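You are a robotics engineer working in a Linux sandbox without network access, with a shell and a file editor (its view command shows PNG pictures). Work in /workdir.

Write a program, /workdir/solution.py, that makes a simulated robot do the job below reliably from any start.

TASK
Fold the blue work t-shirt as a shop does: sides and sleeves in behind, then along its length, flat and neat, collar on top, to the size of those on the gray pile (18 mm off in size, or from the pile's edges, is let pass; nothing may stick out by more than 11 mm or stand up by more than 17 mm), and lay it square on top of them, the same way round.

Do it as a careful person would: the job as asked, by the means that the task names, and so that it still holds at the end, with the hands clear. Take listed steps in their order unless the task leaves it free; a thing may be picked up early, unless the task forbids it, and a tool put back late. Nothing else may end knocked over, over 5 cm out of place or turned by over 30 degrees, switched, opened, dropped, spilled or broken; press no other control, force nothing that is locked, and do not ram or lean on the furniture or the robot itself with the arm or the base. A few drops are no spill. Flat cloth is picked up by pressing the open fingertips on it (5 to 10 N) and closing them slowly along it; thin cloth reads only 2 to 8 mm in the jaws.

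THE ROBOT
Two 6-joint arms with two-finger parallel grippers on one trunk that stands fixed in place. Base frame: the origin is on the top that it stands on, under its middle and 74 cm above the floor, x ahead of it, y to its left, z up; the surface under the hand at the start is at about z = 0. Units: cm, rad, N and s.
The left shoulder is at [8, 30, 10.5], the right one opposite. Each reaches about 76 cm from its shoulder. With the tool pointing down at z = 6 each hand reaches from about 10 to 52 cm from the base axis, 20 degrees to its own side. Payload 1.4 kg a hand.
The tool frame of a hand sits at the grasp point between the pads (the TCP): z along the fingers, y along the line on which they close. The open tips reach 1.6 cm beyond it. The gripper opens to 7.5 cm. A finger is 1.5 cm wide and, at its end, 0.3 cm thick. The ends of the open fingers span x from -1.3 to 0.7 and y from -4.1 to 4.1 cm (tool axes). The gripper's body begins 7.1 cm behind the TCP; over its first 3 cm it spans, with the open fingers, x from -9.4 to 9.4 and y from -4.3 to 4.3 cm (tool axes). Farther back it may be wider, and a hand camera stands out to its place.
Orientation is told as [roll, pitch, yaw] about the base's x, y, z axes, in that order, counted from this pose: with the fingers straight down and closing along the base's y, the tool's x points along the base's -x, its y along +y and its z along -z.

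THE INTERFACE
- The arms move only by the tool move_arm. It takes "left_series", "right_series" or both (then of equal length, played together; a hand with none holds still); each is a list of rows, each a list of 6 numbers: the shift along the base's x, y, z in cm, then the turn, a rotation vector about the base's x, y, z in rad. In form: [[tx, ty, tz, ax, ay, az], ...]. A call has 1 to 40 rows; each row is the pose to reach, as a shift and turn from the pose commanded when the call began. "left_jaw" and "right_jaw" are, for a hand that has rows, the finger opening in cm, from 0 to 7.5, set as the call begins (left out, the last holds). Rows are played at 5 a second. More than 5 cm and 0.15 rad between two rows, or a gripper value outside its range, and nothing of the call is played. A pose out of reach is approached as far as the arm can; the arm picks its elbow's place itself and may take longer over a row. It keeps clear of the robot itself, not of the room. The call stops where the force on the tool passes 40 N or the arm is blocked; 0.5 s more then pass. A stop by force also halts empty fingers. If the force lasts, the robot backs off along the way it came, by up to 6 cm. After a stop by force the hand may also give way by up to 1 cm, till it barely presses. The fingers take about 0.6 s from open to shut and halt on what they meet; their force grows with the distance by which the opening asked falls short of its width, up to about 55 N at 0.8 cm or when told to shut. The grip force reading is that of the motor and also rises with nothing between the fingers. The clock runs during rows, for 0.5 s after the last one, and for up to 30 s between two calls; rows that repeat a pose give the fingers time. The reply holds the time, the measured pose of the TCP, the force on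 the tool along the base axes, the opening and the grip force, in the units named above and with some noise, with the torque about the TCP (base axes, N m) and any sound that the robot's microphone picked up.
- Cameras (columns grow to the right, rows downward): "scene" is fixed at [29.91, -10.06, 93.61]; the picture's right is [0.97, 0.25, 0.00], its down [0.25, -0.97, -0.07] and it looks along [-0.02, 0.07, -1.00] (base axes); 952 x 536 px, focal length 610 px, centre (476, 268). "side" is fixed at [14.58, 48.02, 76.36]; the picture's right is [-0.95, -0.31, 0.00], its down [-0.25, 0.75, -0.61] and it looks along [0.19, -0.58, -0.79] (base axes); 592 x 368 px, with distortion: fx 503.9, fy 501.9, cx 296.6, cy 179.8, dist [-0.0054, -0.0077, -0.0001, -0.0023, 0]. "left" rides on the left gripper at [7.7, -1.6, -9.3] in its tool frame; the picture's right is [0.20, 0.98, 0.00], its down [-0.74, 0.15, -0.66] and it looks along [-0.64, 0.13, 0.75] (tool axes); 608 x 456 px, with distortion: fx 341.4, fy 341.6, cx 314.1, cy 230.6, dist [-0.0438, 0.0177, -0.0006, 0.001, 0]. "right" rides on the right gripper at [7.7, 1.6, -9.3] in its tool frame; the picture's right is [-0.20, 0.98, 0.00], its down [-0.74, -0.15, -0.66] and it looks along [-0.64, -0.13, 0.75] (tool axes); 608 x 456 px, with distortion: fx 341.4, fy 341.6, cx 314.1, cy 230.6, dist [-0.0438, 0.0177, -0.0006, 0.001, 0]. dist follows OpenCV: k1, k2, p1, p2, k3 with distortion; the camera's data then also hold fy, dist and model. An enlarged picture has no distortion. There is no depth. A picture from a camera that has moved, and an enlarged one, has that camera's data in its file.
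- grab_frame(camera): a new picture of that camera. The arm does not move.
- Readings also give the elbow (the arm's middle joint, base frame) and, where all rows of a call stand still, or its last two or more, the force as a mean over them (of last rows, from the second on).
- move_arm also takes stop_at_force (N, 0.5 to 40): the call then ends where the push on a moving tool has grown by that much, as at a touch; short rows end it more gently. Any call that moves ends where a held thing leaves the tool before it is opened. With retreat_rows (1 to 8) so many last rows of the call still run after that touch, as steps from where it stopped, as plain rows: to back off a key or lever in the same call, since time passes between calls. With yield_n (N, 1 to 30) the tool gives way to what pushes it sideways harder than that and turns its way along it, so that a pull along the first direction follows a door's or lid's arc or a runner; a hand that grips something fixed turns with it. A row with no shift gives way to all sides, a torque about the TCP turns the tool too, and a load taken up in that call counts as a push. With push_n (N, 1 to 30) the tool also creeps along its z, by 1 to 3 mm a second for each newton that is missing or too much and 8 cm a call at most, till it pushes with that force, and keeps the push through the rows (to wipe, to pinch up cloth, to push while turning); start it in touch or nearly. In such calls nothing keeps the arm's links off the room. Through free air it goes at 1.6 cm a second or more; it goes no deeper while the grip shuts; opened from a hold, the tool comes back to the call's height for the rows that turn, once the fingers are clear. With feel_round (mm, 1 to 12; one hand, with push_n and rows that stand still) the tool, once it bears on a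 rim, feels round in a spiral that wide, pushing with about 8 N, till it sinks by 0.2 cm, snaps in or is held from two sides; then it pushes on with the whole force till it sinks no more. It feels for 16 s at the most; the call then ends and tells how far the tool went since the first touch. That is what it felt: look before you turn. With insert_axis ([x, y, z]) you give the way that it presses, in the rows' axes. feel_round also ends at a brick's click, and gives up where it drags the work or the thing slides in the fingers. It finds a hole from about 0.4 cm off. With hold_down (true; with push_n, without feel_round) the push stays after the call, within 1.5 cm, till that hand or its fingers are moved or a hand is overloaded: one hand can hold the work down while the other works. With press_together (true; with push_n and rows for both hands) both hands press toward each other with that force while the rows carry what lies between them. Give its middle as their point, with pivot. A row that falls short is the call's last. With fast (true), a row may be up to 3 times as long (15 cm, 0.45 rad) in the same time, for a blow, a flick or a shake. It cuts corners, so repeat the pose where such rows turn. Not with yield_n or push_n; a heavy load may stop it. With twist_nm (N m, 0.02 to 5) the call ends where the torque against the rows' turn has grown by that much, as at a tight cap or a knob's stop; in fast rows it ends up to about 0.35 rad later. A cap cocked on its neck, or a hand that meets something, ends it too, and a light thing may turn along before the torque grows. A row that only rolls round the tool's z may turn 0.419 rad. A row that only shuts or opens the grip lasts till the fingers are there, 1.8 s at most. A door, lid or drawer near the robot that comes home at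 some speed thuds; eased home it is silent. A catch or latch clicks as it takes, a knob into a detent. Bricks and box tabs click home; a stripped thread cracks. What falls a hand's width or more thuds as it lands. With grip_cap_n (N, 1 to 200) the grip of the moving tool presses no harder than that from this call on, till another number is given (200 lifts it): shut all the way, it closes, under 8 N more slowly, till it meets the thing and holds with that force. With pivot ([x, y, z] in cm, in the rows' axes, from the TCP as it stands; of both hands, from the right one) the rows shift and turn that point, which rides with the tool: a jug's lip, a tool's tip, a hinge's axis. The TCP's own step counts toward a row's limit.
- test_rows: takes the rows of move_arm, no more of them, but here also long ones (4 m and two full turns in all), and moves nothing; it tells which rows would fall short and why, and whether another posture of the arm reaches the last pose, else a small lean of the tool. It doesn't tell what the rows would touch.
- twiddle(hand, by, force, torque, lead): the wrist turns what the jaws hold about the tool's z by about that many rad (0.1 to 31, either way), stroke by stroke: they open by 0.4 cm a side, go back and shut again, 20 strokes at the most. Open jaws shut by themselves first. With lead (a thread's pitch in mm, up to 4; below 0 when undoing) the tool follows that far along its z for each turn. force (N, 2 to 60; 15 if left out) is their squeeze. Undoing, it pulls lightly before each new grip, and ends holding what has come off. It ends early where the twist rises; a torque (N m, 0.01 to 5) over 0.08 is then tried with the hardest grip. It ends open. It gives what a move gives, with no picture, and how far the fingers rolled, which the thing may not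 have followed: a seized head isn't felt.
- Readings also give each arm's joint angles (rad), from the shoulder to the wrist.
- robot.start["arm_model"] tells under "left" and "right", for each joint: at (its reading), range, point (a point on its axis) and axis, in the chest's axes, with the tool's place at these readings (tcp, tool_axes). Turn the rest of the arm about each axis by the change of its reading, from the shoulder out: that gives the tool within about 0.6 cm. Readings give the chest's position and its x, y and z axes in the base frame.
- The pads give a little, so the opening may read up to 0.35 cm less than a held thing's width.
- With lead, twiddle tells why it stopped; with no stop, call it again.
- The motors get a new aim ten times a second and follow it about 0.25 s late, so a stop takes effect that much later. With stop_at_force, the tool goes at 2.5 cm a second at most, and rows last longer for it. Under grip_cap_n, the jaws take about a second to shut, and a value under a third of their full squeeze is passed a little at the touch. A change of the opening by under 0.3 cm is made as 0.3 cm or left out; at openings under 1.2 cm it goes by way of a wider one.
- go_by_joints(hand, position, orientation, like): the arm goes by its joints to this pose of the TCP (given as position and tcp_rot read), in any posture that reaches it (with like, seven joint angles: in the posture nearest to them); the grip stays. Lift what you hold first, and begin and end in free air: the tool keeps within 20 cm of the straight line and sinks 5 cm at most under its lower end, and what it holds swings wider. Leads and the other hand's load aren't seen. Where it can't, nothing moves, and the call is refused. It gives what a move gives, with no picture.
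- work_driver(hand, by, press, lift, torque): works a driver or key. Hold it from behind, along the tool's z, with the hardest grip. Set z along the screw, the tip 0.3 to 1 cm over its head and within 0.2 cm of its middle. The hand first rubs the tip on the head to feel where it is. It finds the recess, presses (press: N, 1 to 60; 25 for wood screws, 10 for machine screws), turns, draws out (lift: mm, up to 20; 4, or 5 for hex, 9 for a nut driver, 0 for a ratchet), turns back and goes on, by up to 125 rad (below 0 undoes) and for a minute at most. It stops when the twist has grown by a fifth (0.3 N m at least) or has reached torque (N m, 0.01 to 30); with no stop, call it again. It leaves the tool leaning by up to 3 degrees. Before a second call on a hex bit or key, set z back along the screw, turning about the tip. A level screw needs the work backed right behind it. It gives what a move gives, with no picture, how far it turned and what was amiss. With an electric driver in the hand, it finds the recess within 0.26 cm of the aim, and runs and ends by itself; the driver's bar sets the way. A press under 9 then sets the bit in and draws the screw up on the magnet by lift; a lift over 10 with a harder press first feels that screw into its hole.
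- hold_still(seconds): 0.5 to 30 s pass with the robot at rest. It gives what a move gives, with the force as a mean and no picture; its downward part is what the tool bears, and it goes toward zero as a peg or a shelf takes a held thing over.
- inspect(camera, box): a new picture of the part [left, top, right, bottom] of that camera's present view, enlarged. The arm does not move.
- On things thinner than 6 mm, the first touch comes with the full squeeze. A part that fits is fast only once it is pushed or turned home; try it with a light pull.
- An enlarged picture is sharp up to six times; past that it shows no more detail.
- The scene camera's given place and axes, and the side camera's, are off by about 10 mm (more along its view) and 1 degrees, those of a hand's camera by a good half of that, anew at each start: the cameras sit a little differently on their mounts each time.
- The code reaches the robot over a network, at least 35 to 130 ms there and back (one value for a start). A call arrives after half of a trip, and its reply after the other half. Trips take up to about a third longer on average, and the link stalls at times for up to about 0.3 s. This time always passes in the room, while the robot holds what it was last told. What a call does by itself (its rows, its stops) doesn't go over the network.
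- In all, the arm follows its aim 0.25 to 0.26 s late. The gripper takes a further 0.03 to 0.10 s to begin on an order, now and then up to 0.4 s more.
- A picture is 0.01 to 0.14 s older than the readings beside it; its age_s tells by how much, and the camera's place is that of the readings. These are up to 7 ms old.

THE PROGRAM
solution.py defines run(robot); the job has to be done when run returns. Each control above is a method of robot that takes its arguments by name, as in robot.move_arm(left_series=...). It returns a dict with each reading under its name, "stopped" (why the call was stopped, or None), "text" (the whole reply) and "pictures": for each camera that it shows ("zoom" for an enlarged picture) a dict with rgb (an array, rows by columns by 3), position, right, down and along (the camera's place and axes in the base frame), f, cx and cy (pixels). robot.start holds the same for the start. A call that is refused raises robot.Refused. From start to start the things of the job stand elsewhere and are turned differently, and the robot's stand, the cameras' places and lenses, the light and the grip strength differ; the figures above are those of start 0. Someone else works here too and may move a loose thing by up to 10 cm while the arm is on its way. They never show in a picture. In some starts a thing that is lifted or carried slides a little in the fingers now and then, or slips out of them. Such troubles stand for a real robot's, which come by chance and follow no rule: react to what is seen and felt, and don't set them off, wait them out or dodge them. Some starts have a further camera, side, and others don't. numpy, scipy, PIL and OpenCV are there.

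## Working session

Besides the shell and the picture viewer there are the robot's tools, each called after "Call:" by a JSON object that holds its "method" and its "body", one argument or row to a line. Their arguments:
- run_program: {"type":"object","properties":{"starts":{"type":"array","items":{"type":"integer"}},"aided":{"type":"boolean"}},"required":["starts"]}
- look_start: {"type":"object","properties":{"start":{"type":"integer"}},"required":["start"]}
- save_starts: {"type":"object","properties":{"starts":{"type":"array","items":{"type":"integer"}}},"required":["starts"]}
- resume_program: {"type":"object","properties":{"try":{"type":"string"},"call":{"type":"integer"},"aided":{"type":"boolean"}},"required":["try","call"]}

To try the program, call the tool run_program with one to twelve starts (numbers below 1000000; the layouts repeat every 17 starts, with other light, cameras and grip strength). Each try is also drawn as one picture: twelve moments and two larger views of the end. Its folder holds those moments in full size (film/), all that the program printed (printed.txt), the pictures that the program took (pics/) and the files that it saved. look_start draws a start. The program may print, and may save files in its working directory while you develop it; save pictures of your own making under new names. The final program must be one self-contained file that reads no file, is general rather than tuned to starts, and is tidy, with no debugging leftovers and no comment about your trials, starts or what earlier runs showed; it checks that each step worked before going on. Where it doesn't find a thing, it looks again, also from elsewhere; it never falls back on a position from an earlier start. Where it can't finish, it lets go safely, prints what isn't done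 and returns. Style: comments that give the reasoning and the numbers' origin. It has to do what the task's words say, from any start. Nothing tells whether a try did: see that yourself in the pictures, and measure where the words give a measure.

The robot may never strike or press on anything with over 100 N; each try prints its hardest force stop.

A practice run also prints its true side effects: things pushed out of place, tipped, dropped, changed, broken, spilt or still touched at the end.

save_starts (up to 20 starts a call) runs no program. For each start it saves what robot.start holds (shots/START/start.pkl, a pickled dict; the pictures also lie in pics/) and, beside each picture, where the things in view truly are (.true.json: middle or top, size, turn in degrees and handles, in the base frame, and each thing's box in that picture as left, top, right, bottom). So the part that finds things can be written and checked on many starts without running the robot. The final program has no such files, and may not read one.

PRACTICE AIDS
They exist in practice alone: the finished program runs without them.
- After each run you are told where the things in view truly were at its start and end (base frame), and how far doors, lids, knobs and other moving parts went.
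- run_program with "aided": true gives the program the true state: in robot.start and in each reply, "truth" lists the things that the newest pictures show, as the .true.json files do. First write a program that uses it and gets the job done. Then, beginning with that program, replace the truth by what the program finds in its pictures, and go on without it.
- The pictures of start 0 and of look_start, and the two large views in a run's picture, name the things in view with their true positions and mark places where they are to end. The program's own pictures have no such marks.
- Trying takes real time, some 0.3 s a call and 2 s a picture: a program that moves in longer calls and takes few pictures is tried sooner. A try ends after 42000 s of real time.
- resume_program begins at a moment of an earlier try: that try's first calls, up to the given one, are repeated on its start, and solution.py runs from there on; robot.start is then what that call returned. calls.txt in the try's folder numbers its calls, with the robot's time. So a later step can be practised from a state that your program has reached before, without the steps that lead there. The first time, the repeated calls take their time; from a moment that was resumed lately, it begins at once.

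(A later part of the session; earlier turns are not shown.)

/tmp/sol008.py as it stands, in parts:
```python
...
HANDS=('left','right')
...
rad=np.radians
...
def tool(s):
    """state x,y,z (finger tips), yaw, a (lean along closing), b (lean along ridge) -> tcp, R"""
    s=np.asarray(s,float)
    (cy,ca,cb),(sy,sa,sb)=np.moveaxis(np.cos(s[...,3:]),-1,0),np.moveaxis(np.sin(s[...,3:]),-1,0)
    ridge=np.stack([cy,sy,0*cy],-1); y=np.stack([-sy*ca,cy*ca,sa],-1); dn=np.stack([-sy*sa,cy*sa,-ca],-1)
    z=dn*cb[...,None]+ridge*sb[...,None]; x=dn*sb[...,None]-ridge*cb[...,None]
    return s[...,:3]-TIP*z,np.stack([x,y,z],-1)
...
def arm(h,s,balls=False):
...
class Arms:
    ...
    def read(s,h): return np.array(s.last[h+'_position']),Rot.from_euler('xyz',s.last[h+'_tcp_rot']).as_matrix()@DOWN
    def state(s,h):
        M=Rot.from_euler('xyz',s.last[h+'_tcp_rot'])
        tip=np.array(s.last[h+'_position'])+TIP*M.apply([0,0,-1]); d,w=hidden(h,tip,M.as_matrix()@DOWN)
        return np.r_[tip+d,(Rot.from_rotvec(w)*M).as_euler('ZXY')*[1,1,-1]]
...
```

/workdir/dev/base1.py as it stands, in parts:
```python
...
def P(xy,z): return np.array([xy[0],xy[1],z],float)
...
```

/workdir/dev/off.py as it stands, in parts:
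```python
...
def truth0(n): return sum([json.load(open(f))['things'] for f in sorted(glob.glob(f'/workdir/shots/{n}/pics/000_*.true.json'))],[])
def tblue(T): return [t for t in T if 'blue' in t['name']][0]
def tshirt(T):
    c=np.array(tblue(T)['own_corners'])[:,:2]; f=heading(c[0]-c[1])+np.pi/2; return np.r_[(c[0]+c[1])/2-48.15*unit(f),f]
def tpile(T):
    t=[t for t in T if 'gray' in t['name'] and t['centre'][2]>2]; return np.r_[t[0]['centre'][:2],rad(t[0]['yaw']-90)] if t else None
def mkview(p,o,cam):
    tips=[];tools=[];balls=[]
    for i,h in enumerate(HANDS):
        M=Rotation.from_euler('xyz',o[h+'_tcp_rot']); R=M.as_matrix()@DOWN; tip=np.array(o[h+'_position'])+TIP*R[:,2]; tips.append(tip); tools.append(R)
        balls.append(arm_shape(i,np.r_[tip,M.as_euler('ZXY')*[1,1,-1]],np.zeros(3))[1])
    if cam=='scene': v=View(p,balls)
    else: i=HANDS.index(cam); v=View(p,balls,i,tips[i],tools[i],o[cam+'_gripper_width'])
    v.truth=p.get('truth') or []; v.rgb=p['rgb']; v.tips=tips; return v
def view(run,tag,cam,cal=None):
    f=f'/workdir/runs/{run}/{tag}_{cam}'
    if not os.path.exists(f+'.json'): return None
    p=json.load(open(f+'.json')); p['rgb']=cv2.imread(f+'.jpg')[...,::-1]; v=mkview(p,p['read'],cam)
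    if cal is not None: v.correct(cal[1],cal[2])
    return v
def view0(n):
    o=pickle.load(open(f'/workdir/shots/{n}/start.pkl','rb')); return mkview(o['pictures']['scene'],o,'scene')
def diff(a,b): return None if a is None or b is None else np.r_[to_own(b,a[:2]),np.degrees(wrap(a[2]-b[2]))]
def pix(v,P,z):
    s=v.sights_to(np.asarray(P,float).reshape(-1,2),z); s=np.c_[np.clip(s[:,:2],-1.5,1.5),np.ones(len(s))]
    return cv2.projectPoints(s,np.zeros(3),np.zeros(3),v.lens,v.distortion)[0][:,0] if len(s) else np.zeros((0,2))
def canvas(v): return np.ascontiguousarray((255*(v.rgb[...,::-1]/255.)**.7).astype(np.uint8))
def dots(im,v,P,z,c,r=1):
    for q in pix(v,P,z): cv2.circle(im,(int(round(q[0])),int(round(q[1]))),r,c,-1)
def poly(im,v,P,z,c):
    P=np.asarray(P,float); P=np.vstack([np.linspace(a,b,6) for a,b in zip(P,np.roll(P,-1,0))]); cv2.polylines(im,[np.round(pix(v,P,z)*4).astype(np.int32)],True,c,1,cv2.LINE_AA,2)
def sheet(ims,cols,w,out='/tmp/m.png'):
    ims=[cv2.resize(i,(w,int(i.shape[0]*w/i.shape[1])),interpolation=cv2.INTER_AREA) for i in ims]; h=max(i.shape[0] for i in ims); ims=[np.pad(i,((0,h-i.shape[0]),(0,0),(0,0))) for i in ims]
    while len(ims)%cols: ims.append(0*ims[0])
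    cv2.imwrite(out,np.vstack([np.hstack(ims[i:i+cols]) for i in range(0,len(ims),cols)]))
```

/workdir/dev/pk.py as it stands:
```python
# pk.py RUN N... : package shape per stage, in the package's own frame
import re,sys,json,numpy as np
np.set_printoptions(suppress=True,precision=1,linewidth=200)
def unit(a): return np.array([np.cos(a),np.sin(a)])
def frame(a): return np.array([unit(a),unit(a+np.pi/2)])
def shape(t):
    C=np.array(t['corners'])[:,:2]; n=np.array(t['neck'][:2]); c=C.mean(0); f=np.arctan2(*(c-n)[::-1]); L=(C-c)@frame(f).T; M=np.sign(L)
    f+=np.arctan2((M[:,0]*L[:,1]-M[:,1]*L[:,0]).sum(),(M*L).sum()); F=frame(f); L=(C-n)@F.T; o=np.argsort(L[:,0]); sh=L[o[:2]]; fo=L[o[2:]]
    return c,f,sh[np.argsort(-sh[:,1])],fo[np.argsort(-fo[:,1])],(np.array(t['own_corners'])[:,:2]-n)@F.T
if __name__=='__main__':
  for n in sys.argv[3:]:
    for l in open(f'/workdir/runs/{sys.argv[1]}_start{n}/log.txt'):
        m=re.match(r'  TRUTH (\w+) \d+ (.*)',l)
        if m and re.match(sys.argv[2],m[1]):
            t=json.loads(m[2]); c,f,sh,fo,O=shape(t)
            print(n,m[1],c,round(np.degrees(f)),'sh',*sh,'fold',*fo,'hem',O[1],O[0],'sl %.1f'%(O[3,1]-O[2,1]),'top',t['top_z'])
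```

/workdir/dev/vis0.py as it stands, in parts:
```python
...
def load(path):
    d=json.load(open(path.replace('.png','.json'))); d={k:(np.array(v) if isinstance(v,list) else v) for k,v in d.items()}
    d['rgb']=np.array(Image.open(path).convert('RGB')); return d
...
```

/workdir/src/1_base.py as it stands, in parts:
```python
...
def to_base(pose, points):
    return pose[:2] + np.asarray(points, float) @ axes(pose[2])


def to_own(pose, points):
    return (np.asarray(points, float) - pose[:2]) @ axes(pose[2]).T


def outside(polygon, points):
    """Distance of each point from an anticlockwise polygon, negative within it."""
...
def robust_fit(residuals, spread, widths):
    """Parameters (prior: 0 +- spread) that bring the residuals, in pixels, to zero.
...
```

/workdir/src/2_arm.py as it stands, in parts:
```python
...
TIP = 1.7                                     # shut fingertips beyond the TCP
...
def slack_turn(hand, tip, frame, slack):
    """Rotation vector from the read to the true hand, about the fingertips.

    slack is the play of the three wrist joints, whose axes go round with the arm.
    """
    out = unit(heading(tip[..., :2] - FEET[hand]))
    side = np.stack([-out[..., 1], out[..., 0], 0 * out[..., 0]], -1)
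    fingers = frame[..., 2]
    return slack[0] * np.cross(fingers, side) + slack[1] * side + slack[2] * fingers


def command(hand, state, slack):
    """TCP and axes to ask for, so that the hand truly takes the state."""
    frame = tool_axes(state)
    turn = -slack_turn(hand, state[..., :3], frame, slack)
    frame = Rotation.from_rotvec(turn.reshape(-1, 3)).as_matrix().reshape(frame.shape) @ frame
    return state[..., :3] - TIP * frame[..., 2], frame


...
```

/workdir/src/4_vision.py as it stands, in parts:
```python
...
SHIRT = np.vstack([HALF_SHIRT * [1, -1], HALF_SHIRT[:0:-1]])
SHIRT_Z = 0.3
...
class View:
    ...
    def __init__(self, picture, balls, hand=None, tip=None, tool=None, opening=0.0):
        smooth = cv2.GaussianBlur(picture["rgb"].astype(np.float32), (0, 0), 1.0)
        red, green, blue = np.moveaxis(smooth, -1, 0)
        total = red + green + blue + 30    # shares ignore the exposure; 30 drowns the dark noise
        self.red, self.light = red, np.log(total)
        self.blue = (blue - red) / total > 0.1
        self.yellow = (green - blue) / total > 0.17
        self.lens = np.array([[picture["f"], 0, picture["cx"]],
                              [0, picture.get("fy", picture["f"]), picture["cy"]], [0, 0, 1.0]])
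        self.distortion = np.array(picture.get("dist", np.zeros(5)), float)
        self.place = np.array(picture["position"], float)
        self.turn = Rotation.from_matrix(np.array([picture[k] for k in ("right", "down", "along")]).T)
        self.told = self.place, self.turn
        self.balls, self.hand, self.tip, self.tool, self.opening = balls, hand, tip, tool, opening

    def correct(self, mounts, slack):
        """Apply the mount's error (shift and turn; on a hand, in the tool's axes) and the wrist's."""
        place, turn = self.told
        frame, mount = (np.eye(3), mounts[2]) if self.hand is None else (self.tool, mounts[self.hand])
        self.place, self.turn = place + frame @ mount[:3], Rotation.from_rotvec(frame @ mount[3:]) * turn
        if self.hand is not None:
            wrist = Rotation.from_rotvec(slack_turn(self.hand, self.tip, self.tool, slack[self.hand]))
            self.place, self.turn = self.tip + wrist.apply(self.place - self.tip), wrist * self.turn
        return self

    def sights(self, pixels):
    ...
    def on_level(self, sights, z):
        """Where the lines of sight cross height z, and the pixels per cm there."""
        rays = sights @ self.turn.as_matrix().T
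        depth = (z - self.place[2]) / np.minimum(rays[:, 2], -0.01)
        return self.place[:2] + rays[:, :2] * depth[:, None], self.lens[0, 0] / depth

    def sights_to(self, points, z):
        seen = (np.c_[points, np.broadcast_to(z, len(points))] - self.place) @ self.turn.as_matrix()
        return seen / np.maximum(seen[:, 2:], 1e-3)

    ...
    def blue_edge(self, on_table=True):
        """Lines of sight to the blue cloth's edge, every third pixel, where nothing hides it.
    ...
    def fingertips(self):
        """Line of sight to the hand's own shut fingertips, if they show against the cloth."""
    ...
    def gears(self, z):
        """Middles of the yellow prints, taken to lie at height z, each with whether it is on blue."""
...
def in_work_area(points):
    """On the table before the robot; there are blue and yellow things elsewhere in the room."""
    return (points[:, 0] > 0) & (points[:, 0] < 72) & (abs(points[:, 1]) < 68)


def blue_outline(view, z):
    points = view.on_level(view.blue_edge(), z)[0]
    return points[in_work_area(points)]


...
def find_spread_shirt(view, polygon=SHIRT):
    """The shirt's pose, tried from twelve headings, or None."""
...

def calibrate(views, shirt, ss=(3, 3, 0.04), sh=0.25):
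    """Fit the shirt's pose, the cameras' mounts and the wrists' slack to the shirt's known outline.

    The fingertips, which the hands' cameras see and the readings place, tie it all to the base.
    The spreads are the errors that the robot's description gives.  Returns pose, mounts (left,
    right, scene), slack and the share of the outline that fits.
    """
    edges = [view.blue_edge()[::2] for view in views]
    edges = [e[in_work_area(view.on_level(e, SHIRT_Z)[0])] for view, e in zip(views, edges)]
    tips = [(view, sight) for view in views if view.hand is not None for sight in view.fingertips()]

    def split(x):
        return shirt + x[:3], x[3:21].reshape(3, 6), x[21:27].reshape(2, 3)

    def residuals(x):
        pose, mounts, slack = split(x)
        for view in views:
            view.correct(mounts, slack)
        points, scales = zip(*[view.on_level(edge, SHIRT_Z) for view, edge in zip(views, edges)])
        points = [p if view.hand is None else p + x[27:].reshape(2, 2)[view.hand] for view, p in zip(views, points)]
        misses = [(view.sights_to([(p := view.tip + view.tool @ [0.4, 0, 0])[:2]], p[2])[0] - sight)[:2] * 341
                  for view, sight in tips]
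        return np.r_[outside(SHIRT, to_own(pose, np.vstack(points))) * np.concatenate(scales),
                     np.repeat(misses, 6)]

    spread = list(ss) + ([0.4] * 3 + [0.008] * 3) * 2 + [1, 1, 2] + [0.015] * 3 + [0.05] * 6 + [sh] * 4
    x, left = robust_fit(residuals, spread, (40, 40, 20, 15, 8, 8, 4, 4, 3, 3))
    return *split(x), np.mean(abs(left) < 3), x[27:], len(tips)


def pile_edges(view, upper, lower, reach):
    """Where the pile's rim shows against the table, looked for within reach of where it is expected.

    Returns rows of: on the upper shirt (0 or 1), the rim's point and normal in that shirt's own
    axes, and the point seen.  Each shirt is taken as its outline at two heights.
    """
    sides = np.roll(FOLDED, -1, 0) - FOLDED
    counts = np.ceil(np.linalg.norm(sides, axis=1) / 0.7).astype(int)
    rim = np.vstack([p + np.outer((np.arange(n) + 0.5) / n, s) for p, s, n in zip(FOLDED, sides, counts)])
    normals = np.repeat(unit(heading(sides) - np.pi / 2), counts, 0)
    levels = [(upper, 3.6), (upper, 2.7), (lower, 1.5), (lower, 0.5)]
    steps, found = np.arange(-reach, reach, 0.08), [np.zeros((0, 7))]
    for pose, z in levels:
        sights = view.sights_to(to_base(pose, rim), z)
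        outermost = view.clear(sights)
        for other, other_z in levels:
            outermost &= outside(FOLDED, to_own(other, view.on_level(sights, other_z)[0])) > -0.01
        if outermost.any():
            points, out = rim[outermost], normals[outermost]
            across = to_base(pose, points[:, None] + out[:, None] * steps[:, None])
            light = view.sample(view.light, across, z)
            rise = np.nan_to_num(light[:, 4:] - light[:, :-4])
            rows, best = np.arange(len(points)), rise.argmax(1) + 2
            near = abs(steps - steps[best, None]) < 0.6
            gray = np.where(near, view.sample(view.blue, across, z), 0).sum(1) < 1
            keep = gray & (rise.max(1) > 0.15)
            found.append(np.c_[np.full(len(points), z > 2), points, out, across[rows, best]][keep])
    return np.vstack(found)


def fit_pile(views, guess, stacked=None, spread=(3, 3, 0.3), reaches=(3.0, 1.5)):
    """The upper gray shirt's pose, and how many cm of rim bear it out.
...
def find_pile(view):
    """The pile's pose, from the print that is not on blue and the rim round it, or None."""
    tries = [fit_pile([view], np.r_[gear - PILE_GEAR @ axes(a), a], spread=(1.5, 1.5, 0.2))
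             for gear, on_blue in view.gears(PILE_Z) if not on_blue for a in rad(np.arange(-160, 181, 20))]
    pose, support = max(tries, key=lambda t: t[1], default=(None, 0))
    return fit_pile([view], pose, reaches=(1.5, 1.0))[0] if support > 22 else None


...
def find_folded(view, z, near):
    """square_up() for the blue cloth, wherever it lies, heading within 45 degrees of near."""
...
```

View /tmp/m.png

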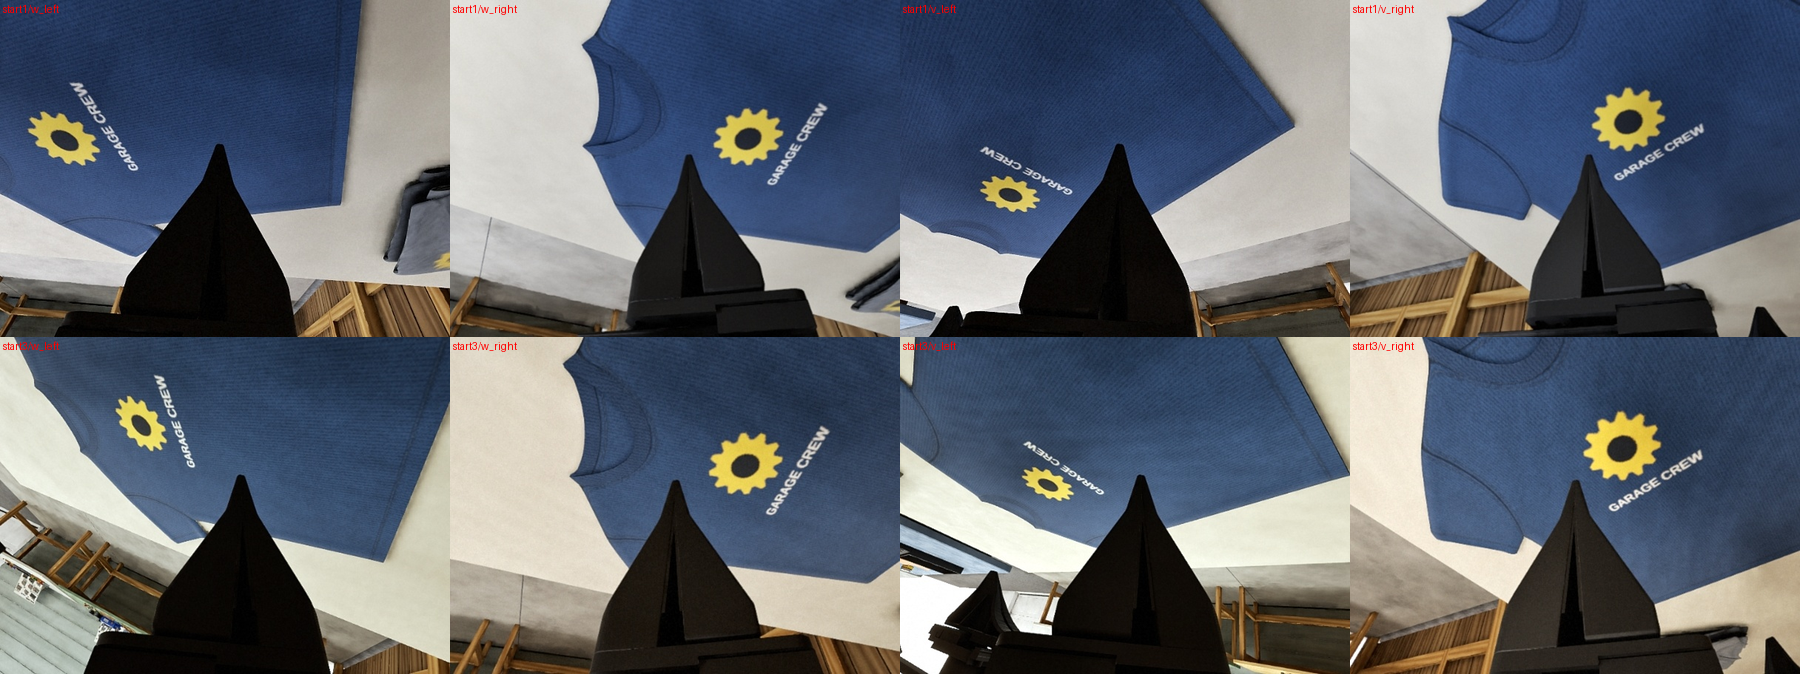

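```bash
cd /workdir; cat > /tmp/t5.py <<'EOF'
exec(open('/workdir/dev/off.py').read())
for i,h in enumerate(HANDS):
  for n in (0,1,2,3,6,7,8,10,11,14,15,16):
    r=f'008_start{n}'; V=[view(r,t,h) for t in ('w','v','a0')]; T=tshirt(view(r,'w','scene').truth)
    if i==1:
        o=pickle.load(open(f'/workdir/shots/{n}/start.pkl','rb')); V.append(mkview(o['pictures'][h],o,h))
    E=[v.blue_edge() for v in V]; E=[e[in_work_area(v.on_level(e,.3)[0])] for v,e in zip(V,E)]; tips=[(v,s) for v in V[:2] for s in v.fingertips()]
    def res(x):
        out=[]
        for k,(v,e) in enumerate(zip(V,E)):
            d=x[6:12]+(k==2)*x[12:18]+(k==3)*x[18:24]; v.correct([x[:6]]*3,[d[3:]]*2); P,s=v.on_level(e,.3-d[2]); out.append(outside(SHIRT,to_own(T,P+d[:2]))*s)
        for v,s in tips:
            p=v.tip+v.tool@[.4,0,0]; out.append(np.repeat((v.sights_to([p[:2]],p[2])[0]-s)[:2]*341,6))
        return np.concatenate(out)
    x,l=robust_fit(res,[.4]*3+[.008]*3+[.4]*3+[.05]*3+([.4]*3+[.01]*3)*2,(40,40,20,15,8,8,4,4,2,2,2))
    print(n,h[0],'shift',x[6:9],'rot',np.degrees(x[9:12]).round(1),'at pinch',x[6:9]+x[12:15],np.degrees(x[15:18]).round(1),'read z %.2f'%V[2].tip[2],'start',x[6:9]+x[18:21],'%.2f'%np.mean(abs(l)<2),[len(e) for e in E])
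EOF
timeout 400 python3 /tmp/t5.py
```

```text
0 l shift [ 0.15 -0.34 -0.2 ] rot [0.2 0.6 1.8] at pinch [ 0.16 -0.18 -0.19] [-0.  -0.2  0.1] read z 0.15 start [ 0.15 -0.34 -0.2 ] 0.98 [161, 150, 182]
1 l shift [ 0.3  -0.45 -0.35] rot [ 0.7 -3.1 -0.5] at pinch [ 0.46 -0.24 -0.2 ] [-0.  -0.2  0. ] read z 0.10 start [ 0.3  -0.45 -0.35] 0.72 [163, 160, 89]
2 l shift [0.24 0.12 0.01] rot [2.  2.9 0. ] at pinch [ 0.19  0.19 -0.05] [-0.1 -0.2  0.2] read z 0.04 start [0.24 0.12 0.01] 0.94 [163, 156, 170]
3 l shift [-0.51 -0.8   0.11] rot [-0.1 -3.  -1.5] at pinch [-0.42 -0.85  0.27] [-0.1 -0.3 -0.2] read z 0.14 start [-0.51 -0.8   0.11] 0.70 [201, 235, 63]
6 l shift [ 0.08  0.8  -0.31] rot [ 0.3  4.4 -0.8] at pinch [ 0.18  1.15 -0.47] [-0.1 -0.1 -0.3] read z 1.00 start [ 0.08  0.8  -0.31] 0.89 [200, 119, 212]
7 l shift [ 0.05  0.15 -0.05] rot [ 1.6  1.7 -1.9] at pinch [ 0.03  0.12 -0.07] [-0.1 -0.1 -0. ] read z 0.10 start [ 0.05  0.15 -0.05] 0.92 [207, 159, 146]
8 l shift [-0.17  0.42  0.29] rot [-0.8  1.7 -2.8] at pinch [-0.16  0.49  0.28] [-0.  0. -0.] read z 0.25 start [-0.17  0.42  0.29] 0.92 [162, 155, 135]
10 l shift [-0.3   0.65 -0.07] rot [ 0.8  2.  -5. ] at pinch [-0.3   0.81 -0.12] [-0.1 -0.  -0.1] read z 0.22 start [-0.3   0.65 -0.07] 0.90 [165, 160, 110]
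11 l shift [ 0.13  0.49 -0.43] rot [0.1 5.2 0.9] at pinch [-0.07  0.7  -0.67] [-0.  -0.1  0.1] read z 0.50 start [ 0.13  0.49 -0.43] 0.94 [147, 142, 176]
14 l shift [-0.03 -0.26  0.09] rot [0.  0.6 1.3] at pinch [ 0.05 -0.17  0.17] [-0.  -0.2  0.1] read z 0.10 start [-0.03 -0.26  0.09] 0.93 [163, 158, 140]
15 l shift [-0.1   0.34  0.29] rot [ 1.9  1.9 -1.6] at pinch [-0.02  0.42  0.35] [-0.  -0.1 -0. ] read z 0.18 start [-0.1   0.34  0.29] 0.95 [162, 159, 136]
16 l shift [-0.25 -0.28 -0.22] rot [-0.5 -1.5 -0.8] at pinch [-0.06 -0.04 -0.1 ] [-0.1 -0.2  0.1] read z 0.22 start [-0.25 -0.28 -0.22] 0.97 [174, 170, 211]
0 r shift [ 0.21 -0.2   0.42] rot [-0.6  1.7  1.4] at pinch [-0.45  0.11  0.41] [-0.2 -0.  -0.1] read z 0.21 start [0.19 0.05 0.36] 0.91 [149, 179, 218, 94]
1 r shift [ 0.05 -0.07  0.26] rot [ 0.2 -0.9 -0.7] at pinch [-0.17  0.13  0.4 ] [-0.2 -0.1 -0.1] read z -0.01 start [-0.09  0.21  0.24] 0.91 [150, 178, 206, 91]
2 r shift [-0.    0.51 -0.42] rot [-1.3 -3.7 -0.8] at pinch [ 0.02  0.58 -0.49] [-0.2  0.2  0. ] read z -0.22 start [ 0.04  0.3  -0.66] 0.91 [151, 154, 187, 113]
3 r shift [ 0.18  0.12 -0.33] rot [ 1.4 -0.7  0.1] at pinch [-0.02  0.17  0.04] [-0.2  0.2 -0.1] read z -0.02 start [ 0.16 -0.01 -0.29] 0.84 [154, 183, 111, 216]
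6 r shift [ 0.27 -0.07 -0.08] rot [1.4 0.3 2.1] at pinch [-0.06  0.14  0.21] [-0.1  0.2  0. ] read z 0.02 start [ 0.3  -0.11  0.06] 0.93 [153, 174, 121, 123]
7 r shift [-0.03 -0.12  0.07] rot [-1.3 -0.4  3.5] at pinch [-0.32  0.09  0.31] [-0.1 -0.1 -0.1] read z 0.00 start [-0.03  0.09  0.13] 0.91 [149, 163, 227, 118]
8 r shift [-0.2  -0.09 -0.13] rot [ 1.5  0.4 -1.1] at pinch [-0.23  0.04 -0.08] [-0.1  0.1  0. ] read z 0.44 start [-0.14  0.32 -0.1 ] 0.79 [154, 167, 227, 100]
10 r shift [ 0.18 -0.17  0.01] rot [-1.8  2.5  0.1] at pinch [-0.19  0.26 -0.13] [-0.3  0.2 -0.2] read z 0.31 start [-0.09  0.03  0.02] 0.92 [146, 182, 221, 108]
11 r shift [-0.07  0.27  0.31] rot [ 1.1 -3.3 -2.1] at pinch [-0.05  0.37  0.51] [-0.1 -0.  -0. ] read z -0.01 start [-0.19  0.21  0.37] 0.89 [153, 179, 228, 123]
14 r shift [ 0.06 -0.04 -0.51] rot [-1.5  0.3  2. ] at pinch [-0.35  0.12 -0.32] [-0.1  0.  -0.3] read z 0.04 start [ 0.06  0.16 -0.57] 0.89 [151, 179, 240, 91]
15 r shift [ 0.12  0.3  -0.38] rot [ 0.2 -2.3 -3. ] at pinch [ 0.16  0.46 -0.18] [-0.  -0.  -0.2] read z 0.02 start [-0.07  0.22 -0.28] 0.89 [152, 183, 237, 115]
16 r shift [-0.07 -0.4  -0.24] rot [-3.6  2.6 -1. ] at pinch [-0.18 -0.01 -0.18] [-0.  -0.1 -0.2] read z 0.24 start [-0.17  0.17 -0.33] 0.86 [141, 154, 193, 96]
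```

```bash
cd /workdir; python3 dev/pk.py 008 '(b9|c9|e0)' 1 2 7 8 11 16; echo; python3 dev/pk.py 007 '(b9|c9|e0|e9)' 0 1 2 4 5 7 8 9 10 12 13 16 | cut -c1-170; head -qn1 runs/007_start*/log.txt | cut -c60-260
```

```text
1 b9 [28.4 -2. ] 97 sh [ 1.8 10.4] [  1.1 -10.9] fold [45.8 10.2] [ 47.  -11.2] hem [46.7  3.9] [47.2 -5.4] sl 6.7 top 2.3
1 c9 [27.5  8.4] 99 sh [ 1.6 11.9] [  1.8 -12.2] fold [21.8 10.6] [ 21.2 -10.5] hem [6.7 4.6] [ 6.  -3.2] sl 1.1 top 4.0
1 e0 [44.5 41.4] 14 sh [-0.4 10.4] [ -1.3 -11.1] fold [20.8 10.4] [ 21.2 -10.6] hem [-0.4  5.2] [-1.9 -4.4] sl 1.4 top 7.3
2 b9 [30.2 -2.7] 91 sh [ 1.5 10.4] [  1.2 -10.7] fold [45.3 10.3] [ 46.8 -12. ] hem [46.1  2.9] [47.  -7.5] sl 6.7 top 2.3
2 c9 [32. 12.] 88 sh [ 0.9 12.1] [  2.2 -10.3] fold [20.4  9.5] [ 22.1 -10.7] hem [6.6 8. ] [ 4.8 -3.7] sl 2.8 top 9.2
2 e0 [50.7 35.7] 7 sh [-2.  11.7] [-0.2 -5.7] fold [27.7 14.6] [23.9 -6.5] hem [16.5 16.5] [6.9 2.3] sl 5.7 top 8.1
7 b9 [29.6 -2.8] 93 sh [ 1.6 10.1] [  1.1 -11.1] fold [46.8  9.9] [ 47.  -10.7] hem [46.6  2.5] [47.2 -4. ] sl 6.9 top 2.4
7 c9 [29.2 12.4] 97 sh [ 2.3 13.1] [  2.4 -13.1] fold [23.   9.8] [ 23.3 -10.3] hem [10.6  3.2] [10.3 -2.7] sl 0.9 top 3.9
7 e0 [46.6 40.5] 22 sh [ 2.  12.9] [  2.4 -13.3] fold [22.3  9.3] [ 22.4 -10.2] hem [0.7 3.2] [ 0.1 -5.6] sl 0.9 top 7.6
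8 b9 [31.  -2.5] 96 sh [ 0.8 10.1] [  2.  -10.8] fold [47.3  9.5] [ 47.2 -11.4] hem [47.1  2.5] [47.4 -5. ] sl 4.4 top 2.5
8 c9 [30.1 12.8] 92 sh [ 2.2 12.3] [  2.2 -13.5] fold [22.   9.3] [ 23.1 -11.5] hem [7.  2.1] [ 7.6 -6.2] sl 1.3 top 4.6
8 e0 [45.9 43.1] 36 sh [ 1.4 11.9] [  0.7 -11.6] fold [21.1  9.4] [22.5 -9.7] hem [1.  1.5] [-0.2 -7.1] sl 1.6 top 8.4
11 b9 [29.4 -4.4] 90 sh [ 0.8 10.7] [  1.4 -11.1] fold [46.5 10. ] [ 47.5 -12. ] hem [45.4  5.3] [47.5 -8. ] sl 5.0 top 2.2
11 c9 [29.4  8.4] 95 sh [ 1.9 10.8] [  2.8 -15.1] fold [25.6  8.2] [ 25.4 -13.4] hem [10.1  3.4] [14.7 -9.3] sl 0.1 top 4.9
11 e0 [29.4  8.5] 95 sh [ 1.9 10.8] [  2.9 -15.1] fold [25.8  8.5] [ 25.4 -13.4] hem [10.1  3.4] [14.7 -9.2] sl 0.1 top 4.9
16 b9 [29.2 -2.8] 94 sh [0.8 9.9] [ 0.8 -9.1] fold [46.8 11.1] [ 47.  -10.5] hem [47.  5.] [47.5 -4.3] sl 4.9 top 2.7
16 c9 [29.8  9.5] 100 sh [ 1.5 10.9] [  1.4 -11.1] fold [20.8  9.4] [ 21.6 -10.4] hem [15.8  3.3] [16.8 -4.7] sl 5.2 top 5.0
16 e0 [44.8 43.2] 30 sh [ 1.1 10.3] [-0.7 -9.9] fold [20.1  9.2] [22.6 -9.4] hem [-0.8  1.7] [-1.3 -7.8] sl 6.1 top 8.3

0 b9 [37.  -5.4] 102 sh [ 1.3 10.7] [  1.7 -10.5] fold [46.9 10.2] [ 47.  -10.6] hem [47.   2.8] [47.4 -4.1] sl 6.4 top 2.4
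0 c9 [30.9 18.2] 96 sh [ 1.6 12. ] [  2.2 -12. ] fold [20.3  7.9] [ 21.7 -10. ] hem [19.2  1.4] [18.2 -5.1] sl 3.4 top 12.8
1 b9 [35.9 -3.7] 102 sh [ 1.1 10.9] [  1.1 -10.8] fold [46.7 10. ] [ 47.  -10.2] hem [47.1  3.1] [47.4 -3.7] sl 3.1 top 2.4
1 c9 [30.1 12.8] 93 sh [ 3.4 13. ] [  0.9 -12.9] fold [21.2  9.1] [ 24.8 -10.1] hem [12.5 -3.5] [  6.5 -11.5] sl -1.7 top 4.2
2 b9 [37.5 -7.8] 102 sh [0.7 9.8] [  1.4 -11.6] fold [46.5  8.5] [ 46.7 -11.2] hem [46.2 -0.2] [46.6 -4.5] sl 3.9 top 2.5
2 c9 [30.8 19. ] 89 sh [11.1 11.1] [-3.   5.1] fold [26.7 -3.3] [ 13.8 -12.8] hem [13.2 -0.1] [10.5 -8.4] sl 3.8 top 12.2
4 b9 [37.7 -9.1] 101 sh [ 0.7 10.7] [  1.4 -10.9] fold [46.4  9.1] [ 47.3 -10.8] hem [45.8  2.7] [47.5 -5.4] sl 4.3 top 2.5
4 c9 [32.1 13.5] 100 sh [ 2.2 14.1] [  1.6 -11.1] fold [23.6  9.9] [25.1 -7.7] hem [10.1 14. ] [ 8.3 -4.1] sl -1.0 top 4.8
5 b9 [36.8 -5.3] 103 sh [0.7 9.9] [  1.5 -11.8] fold [46.7  9.3] [ 46.4 -11.8] hem [46.9  1.8] [46.6 -6.2] sl 5.7 top 2.7
5 c9 [31.8 18.2] 102 sh [ 2.7 15.1] [  4.  -13.7] fold [18.3  9.4] [ 20.7 -11.8] hem [5.3 1.8] [ 6.4 -9.3] sl -4.7 top 12.0
7 b9 [37.5 -9.3] 104 sh [ 0.8 10. ] [  1.4 -10.8] fold [47.2  9. ] [ 47.1 -10.3] hem [46.6  0.5] [47.  -3.7] sl 5.4 top 2.4
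7 c9 [32.6  7.3] 99 sh [ 2.5 12.1] [  1.4 -14.1] fold [21.8  8.7] [ 22.7 -10.5] hem [ 6.8 -1.4] [ 5.3 -7.8] sl 1.7 top 4.5
8 b9 [37.2 -5. ] 101 sh [0.7 9.9] [  1.5 -10.3] fold [47.  10.3] [ 46.8 -11.3] hem [47.3  3. ] [47.5 -5.8] sl 3.1 top 2.6
8 c9 [31.6 15.8] 93 sh [ 2.2 14.1] [  2.8 -11. ] fold [23.6  9.7] [24.4 -8.1] hem [3.7 2.6] [ 7.9 -9.3] sl -8.7 top 5.2
9 b9 [36.9 -5.3] 101 sh [ 1.2 11.1] [  1.4 -10.9] fold [46.9 10.9] [ 47.1 -11.1] hem [47.1  3.2] [47.3 -5.6] sl 3.0 top 2.2
9 c9 [29.3 17.6] 98 sh [ 4.3 16. ] [  2.5 -13.1] fold [14.9 10. ] [ 21.4 -11.8] hem [6.1 4.6] [  6. -10.] sl -8.4 top 13.2
10 b9 [37.8 -9.1] 103 sh [ 1.1 11.1] [  1.6 -10.1] fold [47.1 10.6] [ 47.4 -10.3] hem [47.   2.7] [47.7 -4.7] sl 0.4 top 2.4
10 c9 [32.6  7.9] 99 sh [ 4.  12.6] [  2.  -14.1] fold [22.5  7.9] [ 25.1 -10. ] hem [ 6.7 -1. ] [  9.5 -10.8] sl -7.6 top 4.9
12 b9 [37.6 -3.8] 103 sh [ 0.9 11. ] [  1.2 -11. ] fold [46.8  9.4] [ 47.1 -10.1] hem [46.3  1.3] [46.9 -3.8] sl 5.6 top 2.1
12 c9 [33.9 12.2] 99 sh [ 1.  11.4] [  2.  -11.7] fold [25.2  9.6] [23.6 -9.3] hem [14.4  5.2] [16.7 -0.4] sl 4.1 top 3.6
13 b9 [36.6 -3.5] 102 sh [ 0.7 10.6] [ 0.9 -9.9] fold [46.6 10.2] [ 47.  -10.1] hem [46.8  3.6] [47.3 -4.4] sl -1.2 top 2.8
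13 c9 [33.2 12.1] 98 sh [ 2.6 13. ] [  2.4 -12. ] fold [22.1  9. ] [ 24.2 -10. ] hem [2.7 4.9] [  4.9 -10.8] sl -8.2 top 5.7
16 b9 [36.1 -5. ] 102 sh [1.  9.8] [  1.4 -10.8] fold [47.   9.7] [ 47.  -11.1] hem [47.4  2.5] [46.9 -4.7] sl 3.3 top 2.6
16 c9 [32.4 15.7] 92 sh [ 1.2 13.8] [  2.9 -11.8] fold [23.3 10.5] [22.3 -9.3] hem [4.7 5.3] [ 6.5 -2.7] sl -3.0 top 4.1
.0, 'grip': 'N', 'end': 'T', 'tilt': 30, 'w': 8.2, 'open2': 6.0, 'off': (10, 50), 'k': 7, 'h0': 13, 'H': 11, 'speed': 12, 'zd': 14, 'close': 'rows', 'pend': False}
.0, 'grip': 'M', 'end': 'R', 'tilt': 30, 'w': 8.2, 'open2': 6.0, 'off': (10, 50), 'k': 13, 'h0': 16, 'H': 16, 'speed': 12, 'zd': 12, 'close': 'still', 'pend': False}
.0, 'grip': 'M', 'end': 'R', 'tilt': 30, 'w': 8.2, 'open2': 6.0, 'off': (10, 50), 'k': 2, 'h0': 12, 'H': 13, 'speed': 60, 'zd': 12, 'close': 'rows', 'pend': True}
.0, 'grip': 'M', 'end': 'R', 'tilt': 30, 'w': 8.2, 'open2': 6.0, 'off': (10, 50), 'k': 15, 'h0': 16, 'H': 8, 'speed': 12, 'zd': 12, 'close': 'rows', 'pend': False}
4.0, 'grip': 'N', 'end': 'R', 'tilt': 30, 'w': 8.2, 'open2': 6.0, 'off': (10, 50), 'k': 4, 'h0': 12, 'H': 13, 'speed': 45, 'zd': 16, 'close': 'rows', 'pend': True}
.0, 'grip': 'N', 'end': 'R', 'tilt': 30, 'w': 8.2, 'open2': 6.0, 'off': (10, 30), 'k': 7, 'h0': 18, 'H': 18, 'speed': 45, 'zd': 12, 'close': 'rows', 'pend': False}
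.0, 'grip': 'N', 'end': 'T', 'tilt': 30, 'w': 8.2, 'open2': 6.0, 'off': (10, 50), 'k': 6, 'h0': 13, 'H': 13, 'speed': 55, 'zd': 16, 'close': 'rows', 'pend': False}
.0, 'grip': 'M', 'end': 'R', 'tilt': 30, 'w': 8.2, 'open2': 6.0, 'off': (10, 50), 'k': 10, 'h0': 15, 'H': 20, 'speed': 60, 'zd': 16, 'close': 'rows', 'pend': False}
.0, 'grip': 'N', 'end': 'T', 'tilt': 30, 'w': 8.2, 'open2': 6.0, 'off': (10, 50), 'k': 7, 'h0': 14, 'H': 20, 'speed': 60, 'zd': 12, 'close': 'cap', 'pend': False}
.0, 'grip': 'M', 'end': 'R', 'tilt': 30, 'w': 8.2, 'open2': 6.0, 'off': (10, 50), 'k': 13, 'h0': 16, 'H': 15, 'speed': 55, 'zd': 9, 'close': 'rows', 'pend': False}
.0, 'grip': 'N', 'end': 'R', 'tilt': 30, 'w': 8.2, 'open2': 6.0, 'off': (10, 50), 'k': 7, 'h0': 18, 'H': 18, 'speed': 24, 'zd': 14, 'close': 'cap', 'pend': False}
.0, 'grip': 'N', 'end': 'T', 'tilt': 30, 'w': 8.2, 'open2': 6.0, 'off': (10, 30), 'k': 7, 'h0': 15, 'H': 17, 'speed': 24, 'zd': 12, 'close': 'still', 'pend': False}
```

```bash
cd /workdir; python3 - <<'EOF'
s=open('src/2_arm.py').read()
s=s.replace('''    slack is the play of the three wrist joints, whose axes go round with the arm.
''','''    slack holds the play of the three wrist joints, whose axes go round with the arm, and then the
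    shift in x and y from the read to the true fingertips.
''').replace('''    return state[..., :3] - TIP * frame[..., 2], frame
''','''    return state[..., :3] - np.r_[slack[3:], 0] - TIP * frame[..., 2], frame
''')
open('src/2_arm.py','w').write(s)
s=open('src/4_vision.py').read()
s=s.replace('''            self.place, self.turn = self.tip + wrist.apply(self.place - self.tip), wrist * self.turn
        return self
''','''            self.tip, self.tool = tip + np.r_[slack[self.hand, 3:], 0], wrist.as_matrix() @ tool
            self.place, self.turn = self.tip + wrist.apply(self.place - tip), wrist * self.turn
        return self
''').replace("place, turn = self.told","place, turn, tip, tool = self.told").replace("self.told = self.place, self.turn","self.told = self.place, self.turn, tip, tool").replace("(self.tool, mounts[self.hand])","(tool, mounts[self.hand])").replace("slack_turn(self.hand, self.tip, self.tool,","slack_turn(self.hand, tip, tool,")
a=s.index('def calibrate('); b=s.index('def pile_edges(')
s=s[:a]+'''def calibrate(views, shirt):
    """Fit the shirt's pose, the cameras' mounts and the hands' slack to the shirt's known outline.

    The fingertips, which the hands' cameras see and the readings place, tie it all to the base.
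    The spreads are the errors that the robot's description gives.  Returns pose, mounts (left,
    right, scene), slack and the share of the outline that fits.
    """
    edges = [view.blue_edge()[::2] for view in views]
    edges = [e[in_work_area(view.on_level(e, SHIRT_Z)[0])] for view, e in zip(views, edges)]
    tips = [(view, sight) for view in views if view.hand is not None for sight in view.fingertips()]

    def split(x):
        return shirt + x[:3], x[3:21].reshape(3, 6), x[21:].reshape(2, 5)

    def residuals(x):
        pose, mounts, slack = split(x)
        points, scales = zip(*[v.correct(mounts, slack).on_level(e, SHIRT_Z) for v, e in zip(views, edges)])
        found = [outside(SHIRT, to_own(pose, np.vstack(points))) * np.concatenate(scales)]
        for view, sight in tips:
            tip = view.tip + view.tool @ [0.4, 0, 0]    # the tips' corner on the camera's side
            found.append(np.repeat(view.lens @ (view.sights_to([tip[:2]], tip[2])[0] - sight), 6))
        return np.concatenate(found)

    spread = ([3, 3, 0.04] + ([0.4] * 3 + [0.008] * 3) * 2 + [1, 1, 2] + [0.015] * 3
              + ([0.05] * 3 + [0.3] * 2) * 2)
    x, left = robust_fit(residuals, spread, (40, 40, 20, 15, 8, 8, 4, 4, 3, 3))
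    return *split(x), np.mean(abs(left) < 4)


'''+s[b:]
open('src/4_vision.py','w').write(s)
EOF
git -C /workdir status >/dev/null 2>&1; mv src/4_vision.py src/3_vision.py; sed -i 's/\[124\]_/[123]_/; s/np.zeros(3))\[1\])/np.zeros(5))[1])/' dev/off.py
cat > /tmp/t1.py <<'EOF'
exec(open('/workdir/dev/off.py').read())
CAL={}
for n in (0,1,2,3,6,7,8,10,11,14,15,16):
    r=f'008_start{n}'; V=[view0(n),view(r,'w','scene')]+[view(r,t,h) for t in 'wv' for h in HANDS]; T=tshirt(V[1].truth)
    s=find_spread_shirt(V[1]); c=CAL[n]=calibrate(V,s); p=find_pile(V[1]); v=view(r,'p','left',c); p2=fit_pile([v],p); p3=find_pile(view(r,'b9','scene',c)); P=tpile(truth0(n))
    print(n,diff(c[0],T),'slack',np.degrees(c[2][:,:3]).ravel().round(1),c[2][0,3:],'%.2f'%c[3],'pile',diff(p,P),diff(p3,P),'hand',diff(p2[0],P),round(p2[1]))
pickle.dump(CAL,open('/tmp/cal.pkl','wb'))
EOF
timeout 400 python3 /tmp/t1.py
```

```text
0 [0.74 0.13 0.18] slack [0.3 1.3 1.4 0.5 1.7 0.9] [-0.1  -0.04] 0.98 pile [-1.11  0.93 -0.3 ] [-1.02  0.91  1.17] hand [-1.5   0.35  0.08] 42
1 [ 1.01 -0.09  0.3 ] slack [ 1.  -1.6 -0.9  0.5 -0.7 -1.5] [-0.07 -0.1 ] 0.90 pile [-0.87  1.25 -0.23] [-0.69  1.25  0.19] hand [-0.5  -0.37 -0.37] 29
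2 [-0.41  0.68 -0.06] slack [ 1.9  3.   0.2 -1.2 -3.8 -1.1] [-0.02 -0.19] 0.92 pile [-0.95 -0.47 -0.43] [-0.93 -0.46 -0.39] hand [-0.25  0.79 -1.29] 43
3 [ 0.42 -0.19 -0.42] slack [-0.9 -3.2  0.   1.8 -0.7  0.5] [-0.1  -0.37] 0.87 pile [ 0.4   0.7  -0.63] [ 0.26  0.67 -0.49] hand [-0.84  0.   -3.63] 33
6 [-0.47  0.12 -0.01] slack [ 0.5  4.8 -1.   1.5  0.8  2.5] [-0.06  0.18] 0.96 pile [-0.25 -0.67 -0.75] [-0.21 -0.65 -0.63] hand [-1.07  0.44  0.38] 41
7 [-0.04  0.05  0.01] slack [ 1.5  1.6 -1.9 -1.1 -0.2  3.5] [-0.03  0.05] 0.97 pile [-0.62 -0.01 -0.86] [-0.53  0.   -0.67] hand [ 0.37  0.98 -0.3 ] 39
8 [-0.64 -0.23  0.2 ] slack [-1.   1.4 -2.9  1.1  0.5 -0.2] [0.02 0.08] 0.91 pile [-0.69 -0.41  0.03] [-0.56 -0.43  0.39] hand [-0.01  0.72 -0.78] 26
10 [-0.37  0.46 -1.46] slack [ 0.9  2.5 -3.7 -2.   2.4  1.7] [-0.05  0.29] 0.94 pile [ 1.18  0.03 -2.03] [ 1.26  0.16 -1.73] hand [ 0.29  0.51 -1.82] 55
11 [-0.71 -0.15 -0.51] slack [-0.   3.4  1.5  1.4 -3.6 -1.4] [-0.05  0.09] 0.91 pile [ 0.44 -0.56 -0.35] [ 0.23 -0.44  0.13] hand [-0.55  1.5  -1.02] 49
14 [ 0.12 -0.3   0.62] slack [-0.   0.5  0.8 -0.7  2.1  1.3] [-0.07 -0.15] 0.92 pile [-0.81  0.24  1.42] None hand [-0.86  0.23 -0.87] 52
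15 [-0.72  0.51 -0.89] slack [ 1.6  1.6 -0.6 -0.1 -2.1 -1.9] [ 0.02 -0.01] 0.98 pile [ 0.38 -0.89 -1.16] [ 0.55 -0.82 -0.74] hand [-0.03  1.14  0.62] 31
16 [ 0.34  0.01 -0.82] slack [-0.5 -1.5 -0.2 -2.9  3.4  0. ] [-0.08  0.03] 0.94 pile [ 0.69 -0.17 -2.04] [ 0.82 -0.19 -1.59] hand [-0.23 -0.17 -3.89] 23
```

```bash
cd /workdir; ls runs | cut -c1-3 | uniq -c | tr '\n' ' '; for r in $(ls -d runs/00[1-8]_start* | awk -F_ '!s[$1]++'); do echo $r $(grep -ho "t=[0-9.]* real=[0-9]*" $r/log.txt $r/printed.txt 2>/dev/null | tail -1); done; grep -E "^\[" runs/008_start1/log.txt | awk '{printf "%s %s %s %s | ", $2,$3,$4,$5}' | sed 's/stopped=None//g'
```

```text
      1 002       6 003      12 004      12 005       8 006      12 007      12 008       1 009       4 010 runs/002_start0 t=34.5 real=655
runs/003_start1 t=10.5 real=33
runs/004_start0 t=77.7 real=1780
runs/005_start0 t=102.1 real=2798
runs/006_start0 t=77.5 real=188
runs/007_start0 t=93.5 real=3442
runs/008_start0 t=54.2 real=1997
t=4.1 real=11   | t=8.8 real=30   | t=11.3 real=42   | a above t=13.9 real=52 | a touch t=15.1 real=76 | a press t=16.0 real=131 | a close t=19.2 real=376 | a leg0 t=22.9 real=655 | a leg1 t=26.4 real=892 | a open t=27.6 real=948 | b above t=29.8 real=1014 | b touch t=31.0 real=1036 | b press t=31.9 real=1133 | b close t=34.6 real=1297 | b leg0 t=38.3 real=1482 | b leg1 t=42.1 real=1664 | b leg2 t=44.4 real=1774 | b open t=45.5 real=1827 | b park t=46.4 real=1830 | c above t=52.0 real=1864 | c touch t=53.2 real=1898 | c press t=54.1 real=1942 | c close t=57.3 real=2125 | c leg0 t=61.6 real=2352 | c leg1 t=63.4 real=2444 | c leg2 t=65.2 real=2539 | c open t=67.0 real=2624 | c park t=69.8 real=2638 | d above t=72.0 real=2648 | d touch t=73.2 real=2674 | d press t=74.0 real=2708 | d close t=76.7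 real=2849 | d lift t=78.0 real=2911 | d leg0 t=82.9 real=3192 | t=87.0 real=3473   | d leg1 t=89.6 real=3631 | d leg2 t=93.0 real=3802 | d leg3 t=94.9 real=3899 | d leg4 t=97.0 real=4008 | down t=98.4 real=4071  | open t=99.5 real=4107  | view t=102.6 real=4172  | t=104.6 real=4178   | t=108.8 real=4194   | push above t=113.8 real=4206 | push t=117.2 real=4262  | view t=121.0 real=4278  | t=121.9 real=4280   | 
```

```bash
cd /workdir; cat > /tmp/t6.py <<'EOF'
exec(open('/workdir/dev/off.py').read()); CAL=pickle.load(open('/tmp/cal.pkl','rb'))
ims=[]
for n in (1,7,8,16,0,3):
    r=f'008_start{n}'; c=CAL[n]
    for tag,z in (('b9',.6),('c9',1.2)):
        v=view(r,tag,'scene',c); q=find_folded(v,z,rad(90)); t=tblue(v.truth); im=canvas(v); P=blue_outline(v,z); dots(im,v,P,z,(0,0,255))
        if q:
            pose,(l,rr,fr),hl=q; poly(im,v,to_base(pose,[[hl,np.polyval(l,hl)],[-hl,np.polyval(l,-hl)],[-hl,np.polyval(rr,-hl)],[hl,np.polyval(rr,hl)]]),z,(0,255,0))
            print(n,tag,pose[:2],np.degrees(pose[2]).round(1),'L %.1f'%(2*hl),'w',np.polyval(l-rr,[3-hl,hl]),'gear',[to_own(pose,g)+[hl,0] for g,b in v.gears(z+.6) if b],'neck',to_own(pose,t['neck'][:2])+[hl,0],'true',to_own(pose,np.array(t['corners'])[:,:2]).round(1).tolist())
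        else: print(n,tag,None)
        x,y=pix(v,P.mean(0),z)[0].astype(int); k=200 if tag=='b9' else 130; im=np.pad(im,((k,k),(k,k),(0,0))); ims.append(im[y:y+2*k,x:x+2*k])
sheet(ims,6,320)
EOF
timeout 400 python3 /tmp/t6.py
```

```text
1 b9 None
1 c9 [27.45  7.6 ] 99.1 L 23.2 w [25.8  21.61] gear [array([17.41,  0.29])] neck [ 0.72 -0.13] true [[-9.1, -12.4], [10.3, -10.6], [11.0, 10.4], [-9.2, 11.8]]
7 b9 [29.68 -4.1 ] 93.7 L 48.7 w [21.67 19.8 ] gear [array([17.66,  0.05])] neck [1.52 0.58] true [[-21.7, -10.5], [24.2, -10.4], [24.0, 10.2], [-21.1, 10.7]]
7 c9 None
8 b9 [31.35 -4.28] 96.1 L 49.1 w [21.62 20.58] gear [array([17.78,  0.46])] neck [2.08 0.63] true [[-20.4, -10.1], [24.8, -10.4], [24.7, 10.5], [-21.7, 10.7]]
8 c9 [30.48 10.4 ] 92.9 L 24.8 w [26.94 20.87] gear [array([17.78,  0.36])] neck [2.47 1.29] true [[-8.0, -12.2], [12.9, -10.7], [12.2, 10.2], [-7.5, 13.6]]
16 b9 [29.7  -3.25] 94.4 L 48.7 w [18.86 22.31] gear [array([17.53, -0.18])] neck [1.03 0.11] true [[-22.5, -9.0], [23.7, -10.4], [23.5, 11.2], [-22.5, 10.0]]
16 c9 None
0 b9 [32.56 -8.02] 85.8 L 49.0 w [19.66 19.92] gear [array([17.67,  0.22])] neck [ 0.87 -0.45] true [[23.8, -10.8], [23.1, 9.9], [-22.3, 10.7], [-22.9, -9.5]]Traceback (most recent call last):
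  File "/tmp/t6.py", line 6, in <module>
    v=view(r,tag,'scene',c); q=find_folded(v,z,rad(90)); t=tblue(v.truth); im=canvas(v); P=blue_outline(v,z); dots(im,v,P,z,(0,0,255))
                               ~~~~~~~~~~~^^^^^^^^^^^^^
  File "<string>", line 517, in find_folded
  File "<string>", line 373, in blue_outline
AttributeError: 'NoneType' object has no attribute 'on_level'
```

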